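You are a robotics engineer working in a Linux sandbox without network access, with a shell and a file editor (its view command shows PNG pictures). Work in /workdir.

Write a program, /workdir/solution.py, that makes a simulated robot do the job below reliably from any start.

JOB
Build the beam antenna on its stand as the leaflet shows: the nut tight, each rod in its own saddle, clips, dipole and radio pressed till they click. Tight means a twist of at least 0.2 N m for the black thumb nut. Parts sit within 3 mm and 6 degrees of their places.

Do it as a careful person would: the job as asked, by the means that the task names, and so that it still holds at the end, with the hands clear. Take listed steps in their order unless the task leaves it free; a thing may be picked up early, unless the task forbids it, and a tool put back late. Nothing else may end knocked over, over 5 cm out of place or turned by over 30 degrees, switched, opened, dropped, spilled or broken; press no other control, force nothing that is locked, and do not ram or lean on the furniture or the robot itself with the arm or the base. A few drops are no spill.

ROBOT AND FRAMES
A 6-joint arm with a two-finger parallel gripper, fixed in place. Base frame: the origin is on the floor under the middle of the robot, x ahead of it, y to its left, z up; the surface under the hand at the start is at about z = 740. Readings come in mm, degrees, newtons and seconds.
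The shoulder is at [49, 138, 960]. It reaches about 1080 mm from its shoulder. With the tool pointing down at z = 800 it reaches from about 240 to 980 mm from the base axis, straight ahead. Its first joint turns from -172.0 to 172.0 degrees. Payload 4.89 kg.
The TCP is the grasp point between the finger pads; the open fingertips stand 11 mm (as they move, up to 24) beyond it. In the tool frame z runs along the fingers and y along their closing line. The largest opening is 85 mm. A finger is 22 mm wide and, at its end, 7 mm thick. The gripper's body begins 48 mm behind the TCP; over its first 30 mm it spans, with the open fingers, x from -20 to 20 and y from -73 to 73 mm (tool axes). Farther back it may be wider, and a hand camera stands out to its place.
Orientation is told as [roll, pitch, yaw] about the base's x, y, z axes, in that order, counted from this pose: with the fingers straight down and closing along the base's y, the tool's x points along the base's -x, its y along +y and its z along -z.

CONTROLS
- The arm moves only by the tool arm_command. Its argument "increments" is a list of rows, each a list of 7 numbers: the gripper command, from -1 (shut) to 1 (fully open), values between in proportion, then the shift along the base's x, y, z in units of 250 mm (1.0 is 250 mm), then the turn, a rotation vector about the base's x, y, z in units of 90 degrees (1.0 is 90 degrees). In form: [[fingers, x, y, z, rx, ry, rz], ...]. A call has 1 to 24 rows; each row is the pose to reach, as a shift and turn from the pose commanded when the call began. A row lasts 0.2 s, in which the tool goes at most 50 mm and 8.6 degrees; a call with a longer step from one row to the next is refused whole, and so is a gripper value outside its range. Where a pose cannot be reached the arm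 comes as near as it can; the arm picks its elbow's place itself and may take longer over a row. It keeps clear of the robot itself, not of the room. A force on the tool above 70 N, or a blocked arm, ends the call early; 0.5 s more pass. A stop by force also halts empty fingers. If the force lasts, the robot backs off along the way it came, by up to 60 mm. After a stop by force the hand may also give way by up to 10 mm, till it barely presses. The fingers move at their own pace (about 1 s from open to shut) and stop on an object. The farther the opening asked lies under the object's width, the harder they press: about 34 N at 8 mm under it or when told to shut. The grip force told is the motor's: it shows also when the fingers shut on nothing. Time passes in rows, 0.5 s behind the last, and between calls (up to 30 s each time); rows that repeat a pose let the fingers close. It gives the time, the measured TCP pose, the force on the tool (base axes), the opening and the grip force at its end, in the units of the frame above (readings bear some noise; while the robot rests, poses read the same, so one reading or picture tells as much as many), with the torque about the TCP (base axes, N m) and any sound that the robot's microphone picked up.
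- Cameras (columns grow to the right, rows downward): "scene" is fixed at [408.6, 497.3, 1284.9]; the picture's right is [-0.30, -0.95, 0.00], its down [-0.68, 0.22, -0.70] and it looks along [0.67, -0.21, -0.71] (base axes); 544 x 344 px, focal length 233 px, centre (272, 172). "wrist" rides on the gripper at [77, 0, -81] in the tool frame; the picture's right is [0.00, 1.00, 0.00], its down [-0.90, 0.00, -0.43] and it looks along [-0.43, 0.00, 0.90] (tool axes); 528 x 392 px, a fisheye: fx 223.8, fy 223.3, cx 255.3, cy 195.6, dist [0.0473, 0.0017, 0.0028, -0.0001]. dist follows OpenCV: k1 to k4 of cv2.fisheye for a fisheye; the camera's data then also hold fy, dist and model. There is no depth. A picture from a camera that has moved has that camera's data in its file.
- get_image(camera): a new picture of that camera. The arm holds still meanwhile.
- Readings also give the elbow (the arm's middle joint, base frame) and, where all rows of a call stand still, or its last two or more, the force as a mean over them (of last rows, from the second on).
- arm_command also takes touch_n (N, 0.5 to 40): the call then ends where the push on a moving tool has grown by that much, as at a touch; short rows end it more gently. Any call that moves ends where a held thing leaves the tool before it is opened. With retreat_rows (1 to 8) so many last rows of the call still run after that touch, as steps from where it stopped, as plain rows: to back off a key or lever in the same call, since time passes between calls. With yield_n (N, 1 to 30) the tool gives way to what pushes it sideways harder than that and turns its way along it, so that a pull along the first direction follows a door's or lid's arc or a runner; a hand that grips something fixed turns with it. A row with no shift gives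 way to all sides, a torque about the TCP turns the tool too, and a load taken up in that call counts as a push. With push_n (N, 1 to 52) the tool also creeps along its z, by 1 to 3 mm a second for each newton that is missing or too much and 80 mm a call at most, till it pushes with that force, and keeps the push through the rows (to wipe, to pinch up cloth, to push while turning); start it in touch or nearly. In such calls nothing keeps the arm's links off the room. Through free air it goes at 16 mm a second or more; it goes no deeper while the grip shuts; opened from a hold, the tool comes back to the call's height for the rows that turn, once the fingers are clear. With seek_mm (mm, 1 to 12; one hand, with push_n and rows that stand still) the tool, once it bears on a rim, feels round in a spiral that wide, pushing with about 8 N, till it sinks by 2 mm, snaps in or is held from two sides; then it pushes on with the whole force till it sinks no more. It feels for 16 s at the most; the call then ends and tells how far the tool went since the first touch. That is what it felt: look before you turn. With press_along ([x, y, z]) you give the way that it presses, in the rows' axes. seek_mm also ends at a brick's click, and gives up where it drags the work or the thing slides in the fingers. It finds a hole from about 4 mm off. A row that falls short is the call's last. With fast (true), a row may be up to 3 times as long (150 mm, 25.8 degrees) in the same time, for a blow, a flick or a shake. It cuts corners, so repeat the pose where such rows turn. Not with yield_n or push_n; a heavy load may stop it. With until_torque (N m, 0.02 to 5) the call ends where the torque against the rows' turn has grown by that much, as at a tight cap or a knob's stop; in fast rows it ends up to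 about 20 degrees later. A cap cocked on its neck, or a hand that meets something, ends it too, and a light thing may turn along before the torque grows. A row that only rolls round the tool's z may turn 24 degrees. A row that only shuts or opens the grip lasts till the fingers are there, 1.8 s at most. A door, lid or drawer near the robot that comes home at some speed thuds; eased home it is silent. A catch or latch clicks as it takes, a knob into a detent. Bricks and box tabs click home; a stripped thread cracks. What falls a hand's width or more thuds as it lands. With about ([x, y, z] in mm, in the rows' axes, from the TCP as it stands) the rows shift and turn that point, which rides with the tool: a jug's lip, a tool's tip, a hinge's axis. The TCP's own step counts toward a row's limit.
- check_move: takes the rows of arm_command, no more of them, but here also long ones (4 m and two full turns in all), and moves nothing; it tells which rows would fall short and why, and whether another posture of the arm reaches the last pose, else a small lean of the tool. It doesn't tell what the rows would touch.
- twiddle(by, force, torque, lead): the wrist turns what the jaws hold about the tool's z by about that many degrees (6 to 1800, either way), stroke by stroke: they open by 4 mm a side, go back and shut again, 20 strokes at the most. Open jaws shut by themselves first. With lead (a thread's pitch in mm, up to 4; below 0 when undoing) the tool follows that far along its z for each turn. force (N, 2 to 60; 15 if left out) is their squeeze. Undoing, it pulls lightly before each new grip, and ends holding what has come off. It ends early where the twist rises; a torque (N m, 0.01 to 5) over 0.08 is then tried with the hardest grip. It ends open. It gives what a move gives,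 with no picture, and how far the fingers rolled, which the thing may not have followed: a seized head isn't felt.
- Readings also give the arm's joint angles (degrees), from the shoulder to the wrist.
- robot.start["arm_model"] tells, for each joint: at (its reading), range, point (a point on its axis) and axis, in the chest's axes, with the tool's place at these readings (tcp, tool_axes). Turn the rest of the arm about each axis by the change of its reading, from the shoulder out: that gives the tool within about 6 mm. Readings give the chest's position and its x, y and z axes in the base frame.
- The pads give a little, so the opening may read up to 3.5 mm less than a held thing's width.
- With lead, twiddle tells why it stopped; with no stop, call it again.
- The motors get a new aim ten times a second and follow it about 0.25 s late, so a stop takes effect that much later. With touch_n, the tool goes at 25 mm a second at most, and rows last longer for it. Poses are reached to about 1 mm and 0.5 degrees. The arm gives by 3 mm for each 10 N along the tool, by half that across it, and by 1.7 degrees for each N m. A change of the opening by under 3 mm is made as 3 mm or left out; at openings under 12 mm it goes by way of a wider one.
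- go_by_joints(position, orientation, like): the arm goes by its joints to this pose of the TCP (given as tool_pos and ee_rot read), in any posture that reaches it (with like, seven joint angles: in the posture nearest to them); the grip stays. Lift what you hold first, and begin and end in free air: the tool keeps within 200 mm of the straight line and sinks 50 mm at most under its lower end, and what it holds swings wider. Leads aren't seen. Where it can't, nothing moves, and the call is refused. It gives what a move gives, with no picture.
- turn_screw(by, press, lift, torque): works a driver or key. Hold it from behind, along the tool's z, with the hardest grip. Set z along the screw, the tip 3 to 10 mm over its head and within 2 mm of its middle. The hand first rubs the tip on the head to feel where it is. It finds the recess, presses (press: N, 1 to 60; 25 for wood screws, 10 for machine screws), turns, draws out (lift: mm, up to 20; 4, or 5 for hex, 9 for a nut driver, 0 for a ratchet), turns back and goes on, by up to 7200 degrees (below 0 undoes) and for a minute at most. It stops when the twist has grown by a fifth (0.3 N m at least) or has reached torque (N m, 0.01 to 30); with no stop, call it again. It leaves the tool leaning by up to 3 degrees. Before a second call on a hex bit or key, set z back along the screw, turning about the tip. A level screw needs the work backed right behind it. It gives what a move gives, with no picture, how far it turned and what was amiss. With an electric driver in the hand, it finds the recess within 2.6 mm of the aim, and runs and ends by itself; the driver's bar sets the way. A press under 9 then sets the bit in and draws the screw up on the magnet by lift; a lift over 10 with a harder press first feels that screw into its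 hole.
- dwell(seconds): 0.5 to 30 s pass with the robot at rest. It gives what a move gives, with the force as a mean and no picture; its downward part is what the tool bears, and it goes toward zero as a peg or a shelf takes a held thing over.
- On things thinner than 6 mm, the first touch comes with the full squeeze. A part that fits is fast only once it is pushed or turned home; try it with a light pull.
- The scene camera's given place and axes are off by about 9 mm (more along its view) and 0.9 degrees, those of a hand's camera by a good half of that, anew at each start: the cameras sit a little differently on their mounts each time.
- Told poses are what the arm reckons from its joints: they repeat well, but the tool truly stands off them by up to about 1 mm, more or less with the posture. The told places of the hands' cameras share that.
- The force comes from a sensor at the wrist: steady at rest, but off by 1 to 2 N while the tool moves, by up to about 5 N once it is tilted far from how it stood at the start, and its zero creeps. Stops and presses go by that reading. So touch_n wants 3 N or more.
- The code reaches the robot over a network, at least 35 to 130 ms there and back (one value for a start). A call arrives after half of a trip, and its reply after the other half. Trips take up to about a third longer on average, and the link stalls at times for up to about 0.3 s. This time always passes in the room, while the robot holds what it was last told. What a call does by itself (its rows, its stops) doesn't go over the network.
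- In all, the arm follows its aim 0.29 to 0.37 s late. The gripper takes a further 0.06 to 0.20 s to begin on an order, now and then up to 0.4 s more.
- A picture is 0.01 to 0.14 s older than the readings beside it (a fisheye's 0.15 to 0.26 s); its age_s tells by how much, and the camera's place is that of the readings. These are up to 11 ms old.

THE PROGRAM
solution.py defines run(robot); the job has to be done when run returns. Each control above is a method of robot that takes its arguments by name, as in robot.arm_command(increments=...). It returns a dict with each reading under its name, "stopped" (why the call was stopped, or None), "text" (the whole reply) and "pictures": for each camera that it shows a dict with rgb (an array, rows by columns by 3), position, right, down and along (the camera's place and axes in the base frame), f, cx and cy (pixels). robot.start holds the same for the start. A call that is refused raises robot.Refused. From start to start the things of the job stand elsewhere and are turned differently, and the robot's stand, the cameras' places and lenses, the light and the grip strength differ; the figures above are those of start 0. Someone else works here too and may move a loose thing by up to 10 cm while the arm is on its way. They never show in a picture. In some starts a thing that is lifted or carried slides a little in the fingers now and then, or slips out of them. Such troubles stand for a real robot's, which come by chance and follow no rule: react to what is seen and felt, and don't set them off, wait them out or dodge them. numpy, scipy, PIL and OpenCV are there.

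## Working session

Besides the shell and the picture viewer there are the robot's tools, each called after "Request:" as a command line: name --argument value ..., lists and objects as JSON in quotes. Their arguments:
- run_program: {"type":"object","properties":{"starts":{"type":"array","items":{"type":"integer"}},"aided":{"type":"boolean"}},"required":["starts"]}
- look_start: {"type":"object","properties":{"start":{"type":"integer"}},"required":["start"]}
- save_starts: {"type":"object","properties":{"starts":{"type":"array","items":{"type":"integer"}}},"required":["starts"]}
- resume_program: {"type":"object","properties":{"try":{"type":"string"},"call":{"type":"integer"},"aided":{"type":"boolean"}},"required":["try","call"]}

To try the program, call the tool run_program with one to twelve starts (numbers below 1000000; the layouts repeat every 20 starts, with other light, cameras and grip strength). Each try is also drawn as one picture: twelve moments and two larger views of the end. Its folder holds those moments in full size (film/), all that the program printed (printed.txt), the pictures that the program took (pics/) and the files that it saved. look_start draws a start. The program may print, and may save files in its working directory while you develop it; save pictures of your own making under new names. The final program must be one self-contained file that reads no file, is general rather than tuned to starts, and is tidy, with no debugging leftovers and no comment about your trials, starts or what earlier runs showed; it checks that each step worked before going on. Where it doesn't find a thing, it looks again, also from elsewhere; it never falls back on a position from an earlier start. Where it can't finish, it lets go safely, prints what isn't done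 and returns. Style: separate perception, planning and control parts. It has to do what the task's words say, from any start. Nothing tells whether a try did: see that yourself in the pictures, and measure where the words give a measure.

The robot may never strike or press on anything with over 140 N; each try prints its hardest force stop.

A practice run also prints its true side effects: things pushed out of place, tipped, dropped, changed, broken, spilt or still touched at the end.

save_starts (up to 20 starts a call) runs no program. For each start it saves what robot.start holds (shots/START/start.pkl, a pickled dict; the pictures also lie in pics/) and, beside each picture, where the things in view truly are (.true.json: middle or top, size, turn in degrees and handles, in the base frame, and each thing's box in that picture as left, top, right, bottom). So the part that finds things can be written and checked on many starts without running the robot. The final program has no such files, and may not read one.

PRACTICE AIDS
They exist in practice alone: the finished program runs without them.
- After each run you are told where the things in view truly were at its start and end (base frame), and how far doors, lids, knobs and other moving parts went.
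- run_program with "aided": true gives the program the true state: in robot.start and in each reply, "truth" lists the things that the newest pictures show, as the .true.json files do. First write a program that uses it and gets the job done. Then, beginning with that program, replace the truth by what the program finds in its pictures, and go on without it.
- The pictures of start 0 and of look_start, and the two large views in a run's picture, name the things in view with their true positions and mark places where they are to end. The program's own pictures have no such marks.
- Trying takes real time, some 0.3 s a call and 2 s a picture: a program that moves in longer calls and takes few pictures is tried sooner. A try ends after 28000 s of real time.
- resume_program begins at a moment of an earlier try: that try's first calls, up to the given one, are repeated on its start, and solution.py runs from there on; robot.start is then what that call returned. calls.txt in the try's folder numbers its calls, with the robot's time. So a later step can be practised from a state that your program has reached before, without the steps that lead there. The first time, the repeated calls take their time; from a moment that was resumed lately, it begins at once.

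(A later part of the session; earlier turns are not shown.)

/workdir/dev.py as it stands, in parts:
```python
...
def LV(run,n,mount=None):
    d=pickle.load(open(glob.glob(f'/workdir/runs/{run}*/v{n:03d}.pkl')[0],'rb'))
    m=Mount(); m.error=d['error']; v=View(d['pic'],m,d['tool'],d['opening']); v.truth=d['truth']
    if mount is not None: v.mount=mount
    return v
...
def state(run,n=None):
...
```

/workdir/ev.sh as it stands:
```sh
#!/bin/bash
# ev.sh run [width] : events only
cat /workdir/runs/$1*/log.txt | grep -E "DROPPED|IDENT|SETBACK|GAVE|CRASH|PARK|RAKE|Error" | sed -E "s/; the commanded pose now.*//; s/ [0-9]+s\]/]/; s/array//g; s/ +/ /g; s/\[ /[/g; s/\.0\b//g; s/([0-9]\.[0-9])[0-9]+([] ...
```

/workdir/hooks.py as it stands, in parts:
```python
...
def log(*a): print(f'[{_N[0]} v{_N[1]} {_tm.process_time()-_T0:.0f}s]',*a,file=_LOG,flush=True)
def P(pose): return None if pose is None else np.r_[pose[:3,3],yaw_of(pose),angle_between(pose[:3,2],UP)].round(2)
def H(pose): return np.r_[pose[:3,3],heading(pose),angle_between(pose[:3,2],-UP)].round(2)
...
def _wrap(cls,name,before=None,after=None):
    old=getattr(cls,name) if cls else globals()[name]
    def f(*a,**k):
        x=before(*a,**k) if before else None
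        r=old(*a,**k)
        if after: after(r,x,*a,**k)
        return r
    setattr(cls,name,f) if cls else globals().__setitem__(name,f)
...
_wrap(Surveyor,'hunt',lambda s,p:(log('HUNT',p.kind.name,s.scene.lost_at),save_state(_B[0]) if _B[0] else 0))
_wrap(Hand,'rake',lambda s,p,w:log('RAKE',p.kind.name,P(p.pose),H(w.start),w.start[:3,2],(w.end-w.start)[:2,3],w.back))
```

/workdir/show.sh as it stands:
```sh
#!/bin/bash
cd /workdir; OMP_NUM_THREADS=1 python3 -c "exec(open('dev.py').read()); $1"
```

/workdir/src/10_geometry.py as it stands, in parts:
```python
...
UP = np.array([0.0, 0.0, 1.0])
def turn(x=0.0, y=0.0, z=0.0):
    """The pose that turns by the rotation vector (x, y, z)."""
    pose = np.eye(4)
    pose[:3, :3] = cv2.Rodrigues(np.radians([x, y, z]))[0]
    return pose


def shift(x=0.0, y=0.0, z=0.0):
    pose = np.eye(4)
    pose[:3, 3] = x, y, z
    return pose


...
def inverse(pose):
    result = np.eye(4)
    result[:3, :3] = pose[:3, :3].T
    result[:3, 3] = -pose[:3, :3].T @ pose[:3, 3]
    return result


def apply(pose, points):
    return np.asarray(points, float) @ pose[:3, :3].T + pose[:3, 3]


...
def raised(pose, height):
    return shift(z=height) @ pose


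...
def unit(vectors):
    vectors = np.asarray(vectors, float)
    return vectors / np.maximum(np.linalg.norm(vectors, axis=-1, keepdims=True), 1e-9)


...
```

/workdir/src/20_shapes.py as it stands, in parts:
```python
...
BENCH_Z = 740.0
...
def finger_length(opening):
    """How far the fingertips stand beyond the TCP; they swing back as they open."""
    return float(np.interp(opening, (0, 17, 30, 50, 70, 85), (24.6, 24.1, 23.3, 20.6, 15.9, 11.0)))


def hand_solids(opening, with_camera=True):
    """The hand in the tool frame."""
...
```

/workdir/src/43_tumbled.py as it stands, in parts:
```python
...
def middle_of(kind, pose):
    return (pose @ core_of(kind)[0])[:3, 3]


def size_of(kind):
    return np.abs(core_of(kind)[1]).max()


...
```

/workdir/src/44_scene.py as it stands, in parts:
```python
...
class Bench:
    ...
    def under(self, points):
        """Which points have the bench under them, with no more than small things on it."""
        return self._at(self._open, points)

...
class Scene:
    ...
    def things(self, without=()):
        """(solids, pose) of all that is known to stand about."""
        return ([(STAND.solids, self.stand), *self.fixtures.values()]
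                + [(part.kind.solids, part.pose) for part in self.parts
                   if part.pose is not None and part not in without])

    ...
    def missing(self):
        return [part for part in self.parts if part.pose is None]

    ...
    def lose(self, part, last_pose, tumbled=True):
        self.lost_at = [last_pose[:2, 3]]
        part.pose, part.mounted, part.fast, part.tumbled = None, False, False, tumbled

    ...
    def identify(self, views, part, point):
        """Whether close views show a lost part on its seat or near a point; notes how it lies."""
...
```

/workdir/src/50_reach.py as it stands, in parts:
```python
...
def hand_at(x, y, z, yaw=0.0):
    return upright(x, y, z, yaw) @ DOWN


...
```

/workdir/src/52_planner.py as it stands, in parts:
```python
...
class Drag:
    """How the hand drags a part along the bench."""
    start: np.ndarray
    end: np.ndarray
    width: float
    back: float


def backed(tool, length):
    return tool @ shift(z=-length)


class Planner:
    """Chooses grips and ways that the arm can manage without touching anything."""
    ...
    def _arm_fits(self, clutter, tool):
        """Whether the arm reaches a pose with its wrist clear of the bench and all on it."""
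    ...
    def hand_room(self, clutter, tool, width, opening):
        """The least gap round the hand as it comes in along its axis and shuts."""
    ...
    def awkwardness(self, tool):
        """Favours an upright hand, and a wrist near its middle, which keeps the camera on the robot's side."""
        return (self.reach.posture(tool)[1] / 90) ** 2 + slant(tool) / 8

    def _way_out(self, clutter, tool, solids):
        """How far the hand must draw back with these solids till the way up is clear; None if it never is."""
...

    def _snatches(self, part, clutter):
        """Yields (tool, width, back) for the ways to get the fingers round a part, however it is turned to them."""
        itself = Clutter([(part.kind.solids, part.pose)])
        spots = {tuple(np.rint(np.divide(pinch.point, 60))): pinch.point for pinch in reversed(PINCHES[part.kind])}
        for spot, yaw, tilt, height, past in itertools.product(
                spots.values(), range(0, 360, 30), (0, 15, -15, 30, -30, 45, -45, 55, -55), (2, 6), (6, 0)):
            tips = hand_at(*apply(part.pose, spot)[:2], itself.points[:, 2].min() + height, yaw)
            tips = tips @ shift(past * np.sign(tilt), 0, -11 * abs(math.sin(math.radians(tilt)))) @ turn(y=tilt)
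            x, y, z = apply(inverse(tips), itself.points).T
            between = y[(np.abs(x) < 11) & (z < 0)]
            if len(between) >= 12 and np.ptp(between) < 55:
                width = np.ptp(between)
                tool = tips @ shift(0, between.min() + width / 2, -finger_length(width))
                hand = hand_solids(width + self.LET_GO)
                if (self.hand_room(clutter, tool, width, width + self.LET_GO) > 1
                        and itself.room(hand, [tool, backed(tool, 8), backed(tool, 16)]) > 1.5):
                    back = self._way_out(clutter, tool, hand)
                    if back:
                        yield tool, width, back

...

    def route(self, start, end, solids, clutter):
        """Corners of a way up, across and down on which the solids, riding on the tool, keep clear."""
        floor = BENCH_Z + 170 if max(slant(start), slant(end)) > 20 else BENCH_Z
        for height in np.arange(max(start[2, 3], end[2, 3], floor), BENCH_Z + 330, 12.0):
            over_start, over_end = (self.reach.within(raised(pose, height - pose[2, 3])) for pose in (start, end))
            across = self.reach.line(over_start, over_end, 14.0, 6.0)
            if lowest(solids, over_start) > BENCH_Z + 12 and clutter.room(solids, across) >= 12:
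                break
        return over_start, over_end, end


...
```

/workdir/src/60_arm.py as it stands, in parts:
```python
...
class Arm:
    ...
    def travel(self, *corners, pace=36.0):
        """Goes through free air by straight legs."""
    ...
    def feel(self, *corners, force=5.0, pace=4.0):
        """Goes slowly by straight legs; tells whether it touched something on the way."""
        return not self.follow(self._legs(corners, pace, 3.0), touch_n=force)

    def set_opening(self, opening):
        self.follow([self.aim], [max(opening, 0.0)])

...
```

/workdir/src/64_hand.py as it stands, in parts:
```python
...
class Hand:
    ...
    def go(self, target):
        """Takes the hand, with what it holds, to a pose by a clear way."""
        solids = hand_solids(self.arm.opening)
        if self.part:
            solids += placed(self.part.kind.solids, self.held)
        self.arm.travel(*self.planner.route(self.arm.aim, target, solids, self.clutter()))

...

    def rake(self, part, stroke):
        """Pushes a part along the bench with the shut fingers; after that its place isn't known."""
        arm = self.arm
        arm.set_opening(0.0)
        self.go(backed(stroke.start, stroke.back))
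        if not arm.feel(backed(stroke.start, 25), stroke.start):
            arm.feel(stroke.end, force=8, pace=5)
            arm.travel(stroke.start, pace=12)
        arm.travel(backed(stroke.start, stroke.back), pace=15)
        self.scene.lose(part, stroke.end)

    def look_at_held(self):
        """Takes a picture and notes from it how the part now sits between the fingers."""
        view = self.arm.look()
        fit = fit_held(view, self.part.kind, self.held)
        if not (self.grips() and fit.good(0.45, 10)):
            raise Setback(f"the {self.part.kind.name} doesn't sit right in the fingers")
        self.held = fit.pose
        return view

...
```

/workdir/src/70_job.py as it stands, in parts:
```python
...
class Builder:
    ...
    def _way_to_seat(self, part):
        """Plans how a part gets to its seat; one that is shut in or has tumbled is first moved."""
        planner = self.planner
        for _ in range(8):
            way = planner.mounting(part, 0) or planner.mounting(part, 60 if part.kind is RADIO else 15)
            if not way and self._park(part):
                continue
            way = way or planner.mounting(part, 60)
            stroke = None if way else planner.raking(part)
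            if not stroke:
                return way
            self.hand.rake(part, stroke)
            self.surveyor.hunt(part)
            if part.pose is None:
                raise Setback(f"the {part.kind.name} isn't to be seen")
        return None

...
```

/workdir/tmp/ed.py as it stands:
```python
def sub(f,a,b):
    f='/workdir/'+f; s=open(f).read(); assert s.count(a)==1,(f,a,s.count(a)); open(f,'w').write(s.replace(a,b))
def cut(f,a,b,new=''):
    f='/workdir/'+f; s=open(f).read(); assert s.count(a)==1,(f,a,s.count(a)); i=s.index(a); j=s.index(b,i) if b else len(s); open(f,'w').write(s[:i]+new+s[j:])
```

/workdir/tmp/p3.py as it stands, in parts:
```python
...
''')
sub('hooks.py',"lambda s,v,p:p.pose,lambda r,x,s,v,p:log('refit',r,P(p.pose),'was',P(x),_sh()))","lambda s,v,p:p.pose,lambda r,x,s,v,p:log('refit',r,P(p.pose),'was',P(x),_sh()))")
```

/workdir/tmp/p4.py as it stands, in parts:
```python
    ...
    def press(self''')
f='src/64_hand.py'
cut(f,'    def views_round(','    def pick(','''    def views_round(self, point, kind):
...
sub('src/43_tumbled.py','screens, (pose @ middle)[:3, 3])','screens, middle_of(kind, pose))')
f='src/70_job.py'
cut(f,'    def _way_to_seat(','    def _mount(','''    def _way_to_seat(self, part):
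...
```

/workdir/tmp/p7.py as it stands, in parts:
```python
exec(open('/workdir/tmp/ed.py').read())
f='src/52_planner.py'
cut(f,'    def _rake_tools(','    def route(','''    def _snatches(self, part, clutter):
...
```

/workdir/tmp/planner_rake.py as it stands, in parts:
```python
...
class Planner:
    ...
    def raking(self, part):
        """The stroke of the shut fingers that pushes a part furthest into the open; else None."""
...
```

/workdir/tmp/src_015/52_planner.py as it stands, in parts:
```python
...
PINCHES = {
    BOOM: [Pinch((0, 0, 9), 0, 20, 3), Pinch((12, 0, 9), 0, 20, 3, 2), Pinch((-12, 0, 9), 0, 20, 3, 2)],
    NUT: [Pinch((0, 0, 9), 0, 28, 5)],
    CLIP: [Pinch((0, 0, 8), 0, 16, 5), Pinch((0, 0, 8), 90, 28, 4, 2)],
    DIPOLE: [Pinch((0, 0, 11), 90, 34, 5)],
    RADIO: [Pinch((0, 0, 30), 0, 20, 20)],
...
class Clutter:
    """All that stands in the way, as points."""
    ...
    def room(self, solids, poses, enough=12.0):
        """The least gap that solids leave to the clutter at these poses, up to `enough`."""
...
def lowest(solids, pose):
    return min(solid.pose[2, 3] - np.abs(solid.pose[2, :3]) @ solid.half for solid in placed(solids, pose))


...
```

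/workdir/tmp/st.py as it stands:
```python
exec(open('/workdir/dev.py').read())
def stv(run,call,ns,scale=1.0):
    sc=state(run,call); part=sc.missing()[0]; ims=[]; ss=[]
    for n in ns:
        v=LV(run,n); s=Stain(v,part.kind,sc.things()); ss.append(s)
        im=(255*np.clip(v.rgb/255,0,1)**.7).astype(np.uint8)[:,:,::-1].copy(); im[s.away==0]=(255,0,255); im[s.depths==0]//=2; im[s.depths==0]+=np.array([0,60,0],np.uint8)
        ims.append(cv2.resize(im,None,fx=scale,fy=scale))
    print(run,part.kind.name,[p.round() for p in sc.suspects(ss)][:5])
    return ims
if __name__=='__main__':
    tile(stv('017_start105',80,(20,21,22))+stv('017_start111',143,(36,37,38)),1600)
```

View /workdir/tmp/a.png

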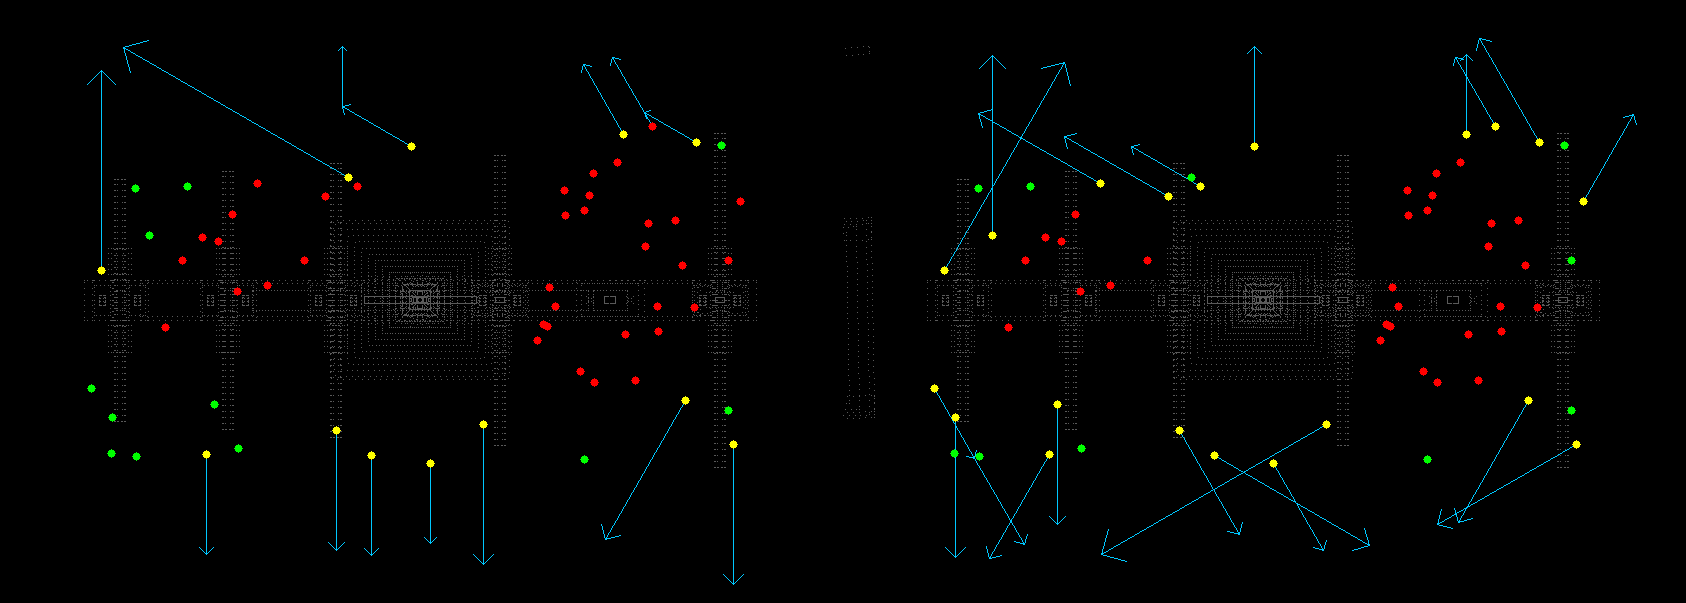

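```bash
cd /workdir && cat > tmp/p8.py <<'F'
exec(open('/workdir/tmp/ed.py').read())
f='src/52_planner.py'
cut(f,'    def _snatches(','    def route(','''    def _hand_fits(self, clutter, tool, solids):
        return (self._arm_fits(clutter, tool) and lowest(solids, tool) > BENCH_Z + 1
                and clutter.room(solids, [tool], 2) > 1)

    def _snatches(self, part, itself, clutter):
        """Yields (tool, width) for the ways to have the fingers round a part, however it is turned to them."""
        spots = {tuple(np.rint(np.divide(pinch.point, 60))): pinch.point for pinch in reversed(PINCHES[part.kind])}
        for spot, yaw, tilt, height, past in itertools.product(
                spots.values(), range(0, 360, 30), (0, 20, -20, 40, -40, 52, -52, 60, -60), (2, 6), (6, 0)):
            tips = hand_at(*apply(part.pose, spot)[:2], itself.points[:, 2].min() + height, yaw)
            tips = tips @ shift(past * np.sign(tilt), 0, -11 * abs(math.sin(math.radians(tilt)))) @ turn(y=tilt)
            x, y, z = apply(inverse(tips), itself.points).T
            between = y[(np.abs(x) < 11) & (z < 0)]
            if len(between) >= 12 and np.ptp(between) < 55:
                width = np.ptp(between)
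                tool = tips @ shift(0, between.min() + width / 2, -finger_length(width))
                if self._hand_fits(clutter, tool, hand_solids(width + self.LET_GO)):
                    yield tool, width

    def dragging(self, part):
        """The way to drag a part that can't be taken properly furthest into the open; else None."""
        clutter, itself = Clutter(self.scene.things([part])), Clutter([(part.kind.solids, part.pose)])
        crowd, points = cKDTree(clutter.points[:, :2]), itself.points[::25]

        @lru_cache(maxsize=None)
        def openness(step):
            return np.minimum(crowd.query((points + step)[:, :2], k=200)[0].mean(1), 65).mean()

        best, most = None, openness((0, 0, 0)) + 2
        snatches = sorted(self._snatches(part, itself, clutter), key=lambda it: it[1] / 4 + self.awkwardness(it[0]))
        for tool, width in snatches[:20]:
            hand = hand_solids(width + self.LET_GO)
            from_above = (self._way_out(clutter, tool, hand) == self.LOOK_BACK
                          and self.hand_room(clutter, tool, width, width + self.LET_GO) > 1)
            for yaw in range(0, 360, 30):
                ends = [shift(*length * turn(z=yaw)[:3, 0]) @ tool for length in range(10, 170, 10)]
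                way_in = [backed(tool, length) for length in (16, 8)] if from_above else ends
                for end in ends if itself.room(hand, [*way_in, tool], 2) > 1.5 else ():
                    step = (end - tool)[:3, 3]
                    if not (self._hand_fits(clutter, end, hand)
                            and clutter.room(part.kind.solids, [shift(*step + 3 * UP) @ part.pose], 2) > 0
                            and self.scene.bench.under(points + step + 30 * unit(step)).all()):
                        break
                    worth = openness(tuple(step.round())) - 0.03 * np.linalg.norm(step) - 0.1 * width
                    if worth > most and self._way_out(clutter, end, hand) == self.LOOK_BACK:
                        best, most = Drag(tool if from_above else end, tool, end, width), worth
        return best

''')
sub(f,'''    start: np.ndarray
    end: np.ndarray
    width: float
    back: float
''','''    landing: np.ndarray      # here the open hand comes down,
    start: np.ndarray        # here it shuts,
    end: np.ndarray          # and here it lets go
    width: float
''')
F
python3 tmp/p8.py; export OMP_NUM_THREADS=1;  (timeout 560 python3 tmp/t5.py clip 60 6 & timeout 560 python3 tmp/t5.py clip 60 3; wait); ./show.sh "tile([cv2.imread('tmp/r_%s.png'%k) for k in ('clip6','clip3')],1700)"
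```

```text
clip 24 60 71.58230185508728 4.975329399108887
clip 32 60 80.65528082847595 3.164773941040039
```

View /workdir/tmp/a.png

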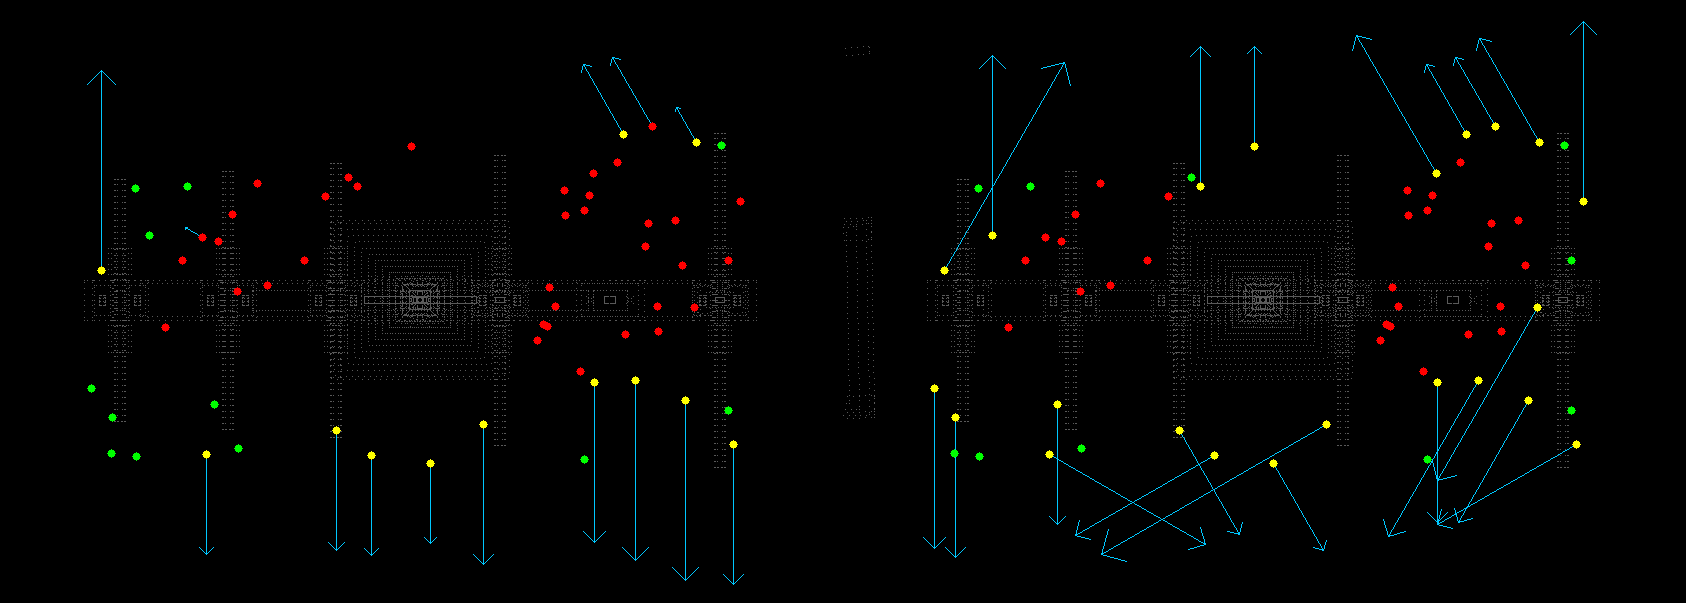

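```bash
cd /workdir && cat > tmp/p9.py <<'F'
exec(open('/workdir/tmp/ed.py').read())
f='src/52_planner.py'
sub(f,'''        spots = {tuple(np.rint(np.divide(pinch.point, 60))): pinch.point for pinch in reversed(PINCHES[part.kind])}
        for spot, yaw, tilt, height, past in itertools.product(
                spots.values(), range(0, 360, 30), (0, 20, -20, 40, -40, 52, -52, 60, -60), (2, 6), (6, 0)):
            tips = hand_at(*apply(part.pose, spot)[:2], itself.points[:, 2].min() + height, yaw)
''','''        middle = middle_of(part.kind, part.pose)
        far = max(itself.points - middle, key=np.linalg.norm)
        spots = [middle + share * far for share in ((0, 0.7, -0.7) if size_of(part.kind) > 30 else (0,))]
        for spot, yaw, tilt, height, past in itertools.product(
                spots, range(0, 360, 30), (0, 20, -20, 40, -40, 52, -52, 60, -60), (2, 6), (6, 0)):
            tips = hand_at(*spot[:2], max(spot[2] - 12, BENCH_Z) + height, yaw)
''')
f='src/64_hand.py'
cut(f,'    def rake(','    def look_at_held','''    def drag(self, part, drag):
        """Drags a part into the open; after that its place isn't known."""
        arm, opening = self.arm, drag.width + Planner.LET_GO
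        arm.set_opening(opening)
        self.go(backed(drag.landing, Planner.LOOK_BACK))
        if not arm.feel(backed(drag.landing, 25), drag.landing):
            arm.feel(drag.start)
            arm.set_opening(0.0)
            arm.feel(raised(drag.end, 1.5), force=10)
            arm.set_opening(opening)
            arm.travel(drag.end, pace=12)
        self.scene.lose(part, arm.aim)
        arm.travel(backed(arm.aim, Planner.LOOK_BACK), pace=15)

''')
f='src/70_job.py'
sub(f,'''            stroke = None if way else planner.raking(part)
            if not stroke:
                return way
            self.hand.rake(part, stroke)
''','''            drag = None if way else planner.dragging(part)
            if not drag:
                return way
            self.hand.drag(part, drag)
''')
sub('hooks.py',"_wrap(Hand,'rake',lambda s,p,w:log('RAKE',p.kind.name,P(p.pose),H(w.start),w.start[:3,2],(w.end-w.start)[:2,3],w.back))","_wrap(Hand,'drag',lambda s,p,w:log('DRAG',p.kind.name,P(p.pose),H(w.start),(w.end-w.start)[:2,3],'w %.0f'%w.width,'slide' if w.landing is w.end else 'above'))")
F
python3 tmp/p9.py; sed -i 's/RAKE/DRAG/' ev.sh; sed -i 's/sc.suspects(ss)/sc.suspects(ss,part.kind)/' tmp/st.py; cat > tmp/t6.py <<'F'
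# offline: identify on logged views
exec(open('/workdir/dev.py').read())
import time
def idf(run,call,ns,pt):
    sc=state(run,call); part=sc.missing()[0]; t=time.time()
    r=sc.identify([LV(run,n) for n in ns],part,np.array(pt,float)); print(run,part.kind.name,r,part.mounted,r and P(part.pose),r and part.pose[:3,2].round(2),'%.0fs'%(time.time()-t))
if __name__=='__main__':
    idf('017_start100',95,(30,31,32,33),(670,390,815)); idf('017_start103',150,(45,46,47,48),(620,290,815)); idf('017_start105',256,(81,82,83,84),(670,390,815))
    idf('017_start105',80,(23,24,25,26),(670,390,795)); idf('017_start103',80,(23,24,25,26),(620,290,795)); idf('017_start107',92,(25,26,27,28),(670,340,795))
    idf('017_start100',62,(21,22,23,24),(670,390,795)); idf('017_start107',456,(111,112,113,114),(670,380,818)); idf('017_start106',649,(180,181,182,183),(720,485,812))
F
OMP_NUM_THREADS=1 python3 tmp/t6.py; OMP_NUM_THREADS=1 python3 tmp/st.py
```

```text
017_start100 nut True False [669.76 389.37 816.05 -61.2    0.02] [-0.  0.  1.] 5s
017_start103 nut False False False False 7s
017_start105 nut True True [669.69 389.4  814.99 -90.07   0.  ] [ 0. -0.  1.] 0s
017_start105 boom False False False False 26s
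017_start103 boom False False False False 38s
017_start107 boom True False [788.73  62.04 740.08 -87.28   0.  ] [-0.  0.  1.] 30s
017_start100 boom True True [669.81 389.05 795.   -90.03   0.  ] [-0.  0.  1.] 1s
017_start107 clip True True [670.13 380.36 817.94 -90.08   0.  ] [0. 0. 1.] 0s
017_start106 dipole True True [720.26 485.35 811.95 -90.1    0.  ] [0. 0. 1.] 0s
017_start105 boom [array([745., 377., 767.]), array([670., 121., 773.]), array([ 921., -278.,  764.])]
017_start111 nut [array([558., 202., 761.]), array([549.,  74., 827.]), array([588.,  73., 769.]), array([552.,  29., 763.]), array([646.,  17., 771.])]
```

```bash
cd /workdir && ls -la . src tmp | head -120 && wc -l src/*.py && cat build.sh
```

```text
.:
total 188
drwxr-xr-x  8 agent agent   4096 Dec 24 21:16 .
drwxr-xr-x 22 root  root    4096 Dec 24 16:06 ..
-rwxr-xr-x  1 agent agent    283 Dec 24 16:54 build.sh
-rw-r--r--  1 agent agent   5180 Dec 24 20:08 dev.py
-rwxr-xr-x  1 agent agent    307 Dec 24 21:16 ev.sh
-rw-r--r--  1 agent agent   6155 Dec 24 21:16 hooks.py
-rwxr-xr-x  1 agent agent    368 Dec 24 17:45 lg.sh
-rw-r--r--  1 agent agent   3135 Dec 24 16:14 lib0.py
-rw-r--r--  1 agent agent    648 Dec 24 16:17 mont.py
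drwxr-xr-x  2 agent agent   4096 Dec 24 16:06 pics
-rwxr-xr-x  1 agent agent    261 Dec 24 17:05 res.sh
drwxr-xr-x 60 agent agent   4096 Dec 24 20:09 runs
drwxr-xr-x 22 agent agent   4096 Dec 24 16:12 shots
-rwxr-xr-x  1 agent agent     88 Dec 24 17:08 show.sh
-rw-r--r--  1 agent agent 103490 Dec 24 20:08 solution.py
drwxr-xr-x  2 agent agent   4096 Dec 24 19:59 src
drwxr-xr-x  3 agent agent   4096 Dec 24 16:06 start0
drwxr-xr-x  4 agent agent   4096 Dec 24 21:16 tmp

src:
total 140
drwxr-xr-x 2 agent agent  4096 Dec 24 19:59 .
drwxr-xr-x 8 agent agent  4096 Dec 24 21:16 ..
-rw-r--r-- 1 agent agent   325 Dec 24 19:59 00_head.py
-rw-r--r-- 1 agent agent  8257 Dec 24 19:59 10_geometry.py
-rw-r--r-- 1 agent agent  5653 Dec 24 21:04 20_shapes.py
-rw-r--r-- 1 agent agent 11748 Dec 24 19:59 30_camera.py
-rw-r--r-- 1 agent agent  7417 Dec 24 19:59 40_finder.py
-rw-r--r-- 1 agent agent  2633 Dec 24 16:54 42_calibrate.py
-rw-r--r-- 1 agent agent  7765 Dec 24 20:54 43_tumbled.py
-rw-r--r-- 1 agent agent 10981 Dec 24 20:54 44_scene.py
-rw-r--r-- 1 agent agent  3992 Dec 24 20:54 50_reach.py
-rw-r--r-- 1 agent agent  4218 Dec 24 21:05 51_grips.py
-rw-r--r-- 1 agent agent 13475 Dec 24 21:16 52_planner.py
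-rw-r--r-- 1 agent agent  4526 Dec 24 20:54 60_arm.py
-rw-r--r-- 1 agent agent  4574 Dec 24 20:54 62_survey.py
-rw-r--r-- 1 agent agent  6546 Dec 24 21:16 64_hand.py
-rw-r--r-- 1 agent agent  9198 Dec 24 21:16 70_job.py

tmp:
total 15176
drwxr-xr-x 4 agent agent    4096 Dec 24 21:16 .
drwxr-xr-x 8 agent agent    4096 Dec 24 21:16 ..
-rw-r--r-- 1 agent agent   11880 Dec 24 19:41 _state.py
-rw-r--r-- 1 agent agent 1787465 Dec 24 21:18 a.png
-rw-r--r-- 1 agent agent   24710 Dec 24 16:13 all.txt
-rw-r--r-- 1 agent agent 1260089 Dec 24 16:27 b.png
-rw-r--r-- 1 agent agent     386 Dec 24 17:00 bare.py
-rw-r--r-- 1 agent agent     176 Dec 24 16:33 cal0.npy
-rw-r--r-- 1 agent agent     176 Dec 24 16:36 cal1.npy
-rw-r--r-- 1 agent agent     176 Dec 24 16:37 cal2.npy
-rw-r--r-- 1 agent agent     410 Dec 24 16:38 d1.py
-rw-r--r-- 1 agent agent     657 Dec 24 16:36 d2.py
-rw-r--r-- 1 agent agent    3237 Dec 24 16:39 d3.py
-rw-r--r-- 1 agent agent     657 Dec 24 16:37 d4.py
-rw-r--r-- 1 agent agent    1530 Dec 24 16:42 d5.py
-rw-r--r-- 1 agent agent    1134 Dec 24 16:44 d6.py
-rw-r--r-- 1 agent agent    2516 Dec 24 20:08 drop.py
-rw-r--r-- 1 agent agent     864 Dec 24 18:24 e1.py
-rw-r--r-- 1 agent agent    1231 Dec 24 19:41 e2.py
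-rw-r--r-- 1 agent agent     286 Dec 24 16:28 e3.py
-rw-r--r-- 1 agent agent     311 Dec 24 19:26 ed.py
-rw-r--r-- 1 agent agent    6424 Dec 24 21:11 hand_rake.py
-rw-r--r-- 1 agent agent   52850 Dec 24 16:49 lay.pkl
-rw-r--r-- 1 agent agent     797 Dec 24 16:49 lay.py
-rw-r--r-- 1 agent agent     616 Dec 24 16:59 leaf.py
-rw-r--r-- 1 agent agent     200 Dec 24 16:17 leafplane.npy
-rw-r--r-- 1 agent agent 3103370 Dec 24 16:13 m_scene0.png
-rw-r--r-- 1 agent agent 2932062 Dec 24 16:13 m_scene1.png
-rw-r--r-- 1 agent agent 2980951 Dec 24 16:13 m_wrist0.png
-rw-r--r-- 1 agent agent 2980511 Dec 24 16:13 m_wrist1.png
-rw-r--r-- 1 agent agent    1122 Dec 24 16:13 mont.py
-rw-r--r-- 1 agent agent       1 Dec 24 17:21 none.py
-rw-r--r-- 1 agent agent     957 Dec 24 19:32 o1
-rw-r--r-- 1 agent agent     898 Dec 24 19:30 o2
-rw-r--r-- 1 agent agent    5526 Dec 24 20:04 p1.py
-rw-r--r-- 1 agent agent     961 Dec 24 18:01 p1.txt
-rw-r--r-- 1 agent agent    2195 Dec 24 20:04 p2.py
-rw-r--r-- 1 agent agent     900 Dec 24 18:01 p2.txt
-rw-r--r-- 1 agent agent    5461 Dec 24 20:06 p3.py
-rw-r--r-- 1 agent agent   13745 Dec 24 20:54 p4.py
-rw-r--r-- 1 agent agent    1949 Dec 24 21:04 p5.py
-rw-r--r-- 1 agent agent    1399 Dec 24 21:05 p6.py
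-rw-r--r-- 1 agent agent    3297 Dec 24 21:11 p7.py
-rw-r--r-- 1 agent agent    3546 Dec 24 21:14 p8.py
-rw-r--r-- 1 agent agent    2271 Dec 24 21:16 p9.py
-rw-r--r-- 1 agent agent    1527 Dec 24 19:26 plan_test.py
-rw-r--r-- 1 agent agent   13062 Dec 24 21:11 planner_rake.py
-rw-r--r-- 1 agent agent    1430 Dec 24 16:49 plot.py
-rw-r--r-- 1 agent agent     461 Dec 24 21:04 prof.py
-rw-r--r-- 1 agent agent   23467 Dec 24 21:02 r_clip.png
-rw-r--r-- 1 agent agent   30942 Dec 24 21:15 r_clip3.png
-rw-r--r-- 1 agent agent   24918 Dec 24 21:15 r_clip6.png
-rw-r--r-- 1 agent agent   12036 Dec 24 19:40 r_dipole.png
-rw-r--r-- 1 agent agent    9229 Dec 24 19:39 r_nut.png
-rw-r--r-- 1 agent agent   12351 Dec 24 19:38 r_radio.png
-rw-r--r-- 1 agent agent    1234 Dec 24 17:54 s.py
drwxr-xr-x 2 agent agent    4096 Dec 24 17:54 src_012
drwxr-xr-x 2 agent agent    4096 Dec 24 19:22 src_015
-rw-r--r-- 1 agent agent     649 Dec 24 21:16 st.py
-rw-r--r-- 1 agent agent    1015 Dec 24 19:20 t1.py
-rw-r--r-- 1 agent agent     640 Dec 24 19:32 t2.py
-rw-r--r-- 1 agent agent    1160 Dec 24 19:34 t3.py
-rw-r--r-- 1 agent agent    1141 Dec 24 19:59 t4.py
-rw-r--r-- 1 agent agent    1475 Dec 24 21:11 t5.py
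-rw-r--r-- 1 agent agent     867 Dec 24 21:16 t6.py
-rw-r--r-- 1 agent agent    1344 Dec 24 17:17 tilt.py
-rw-r--r-- 1 agent agent     757 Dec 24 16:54 x1.py
-rw-r--r-- 1 agent agent     739 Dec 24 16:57 x2.py
-rw-r--r-- 1 agent agent     475 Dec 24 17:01 x3.py
-rw-r--r-- 1 agent agent     781 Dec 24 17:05 x4.py
-rw-r--r-- 1 agent agent     824 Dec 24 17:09 x5.py
    13 src/00_head.py
   214 src/10_geometry.py
   108 src/20_shapes.py
   247 src/30_camera.py
   150 src/40_finder.py
    50 src/42_calibrate.py
   156 src/43_tumbled.py
   223 src/44_scene.py
    90 src/50_reach.py
    82 src/51_grips.py
   240 src/52_planner.py
   106 src/60_arm.py
    95 src/62_survey.py
   144 src/64_hand.py
   215 src/70_job.py
  2133 total
#!/bin/bash
# build.sh [devfile...] : concatenates src into solution.py; dev files are appended
cd /workdir; cat src/[0-9]*.py > solution.py
if [ $# -gt 0 ]; then cat hooks.py "$@" >> solution.py; fi
python3 -c "import ast;ast.parse(open('solution.py').read())" && wc -l solution.py
```

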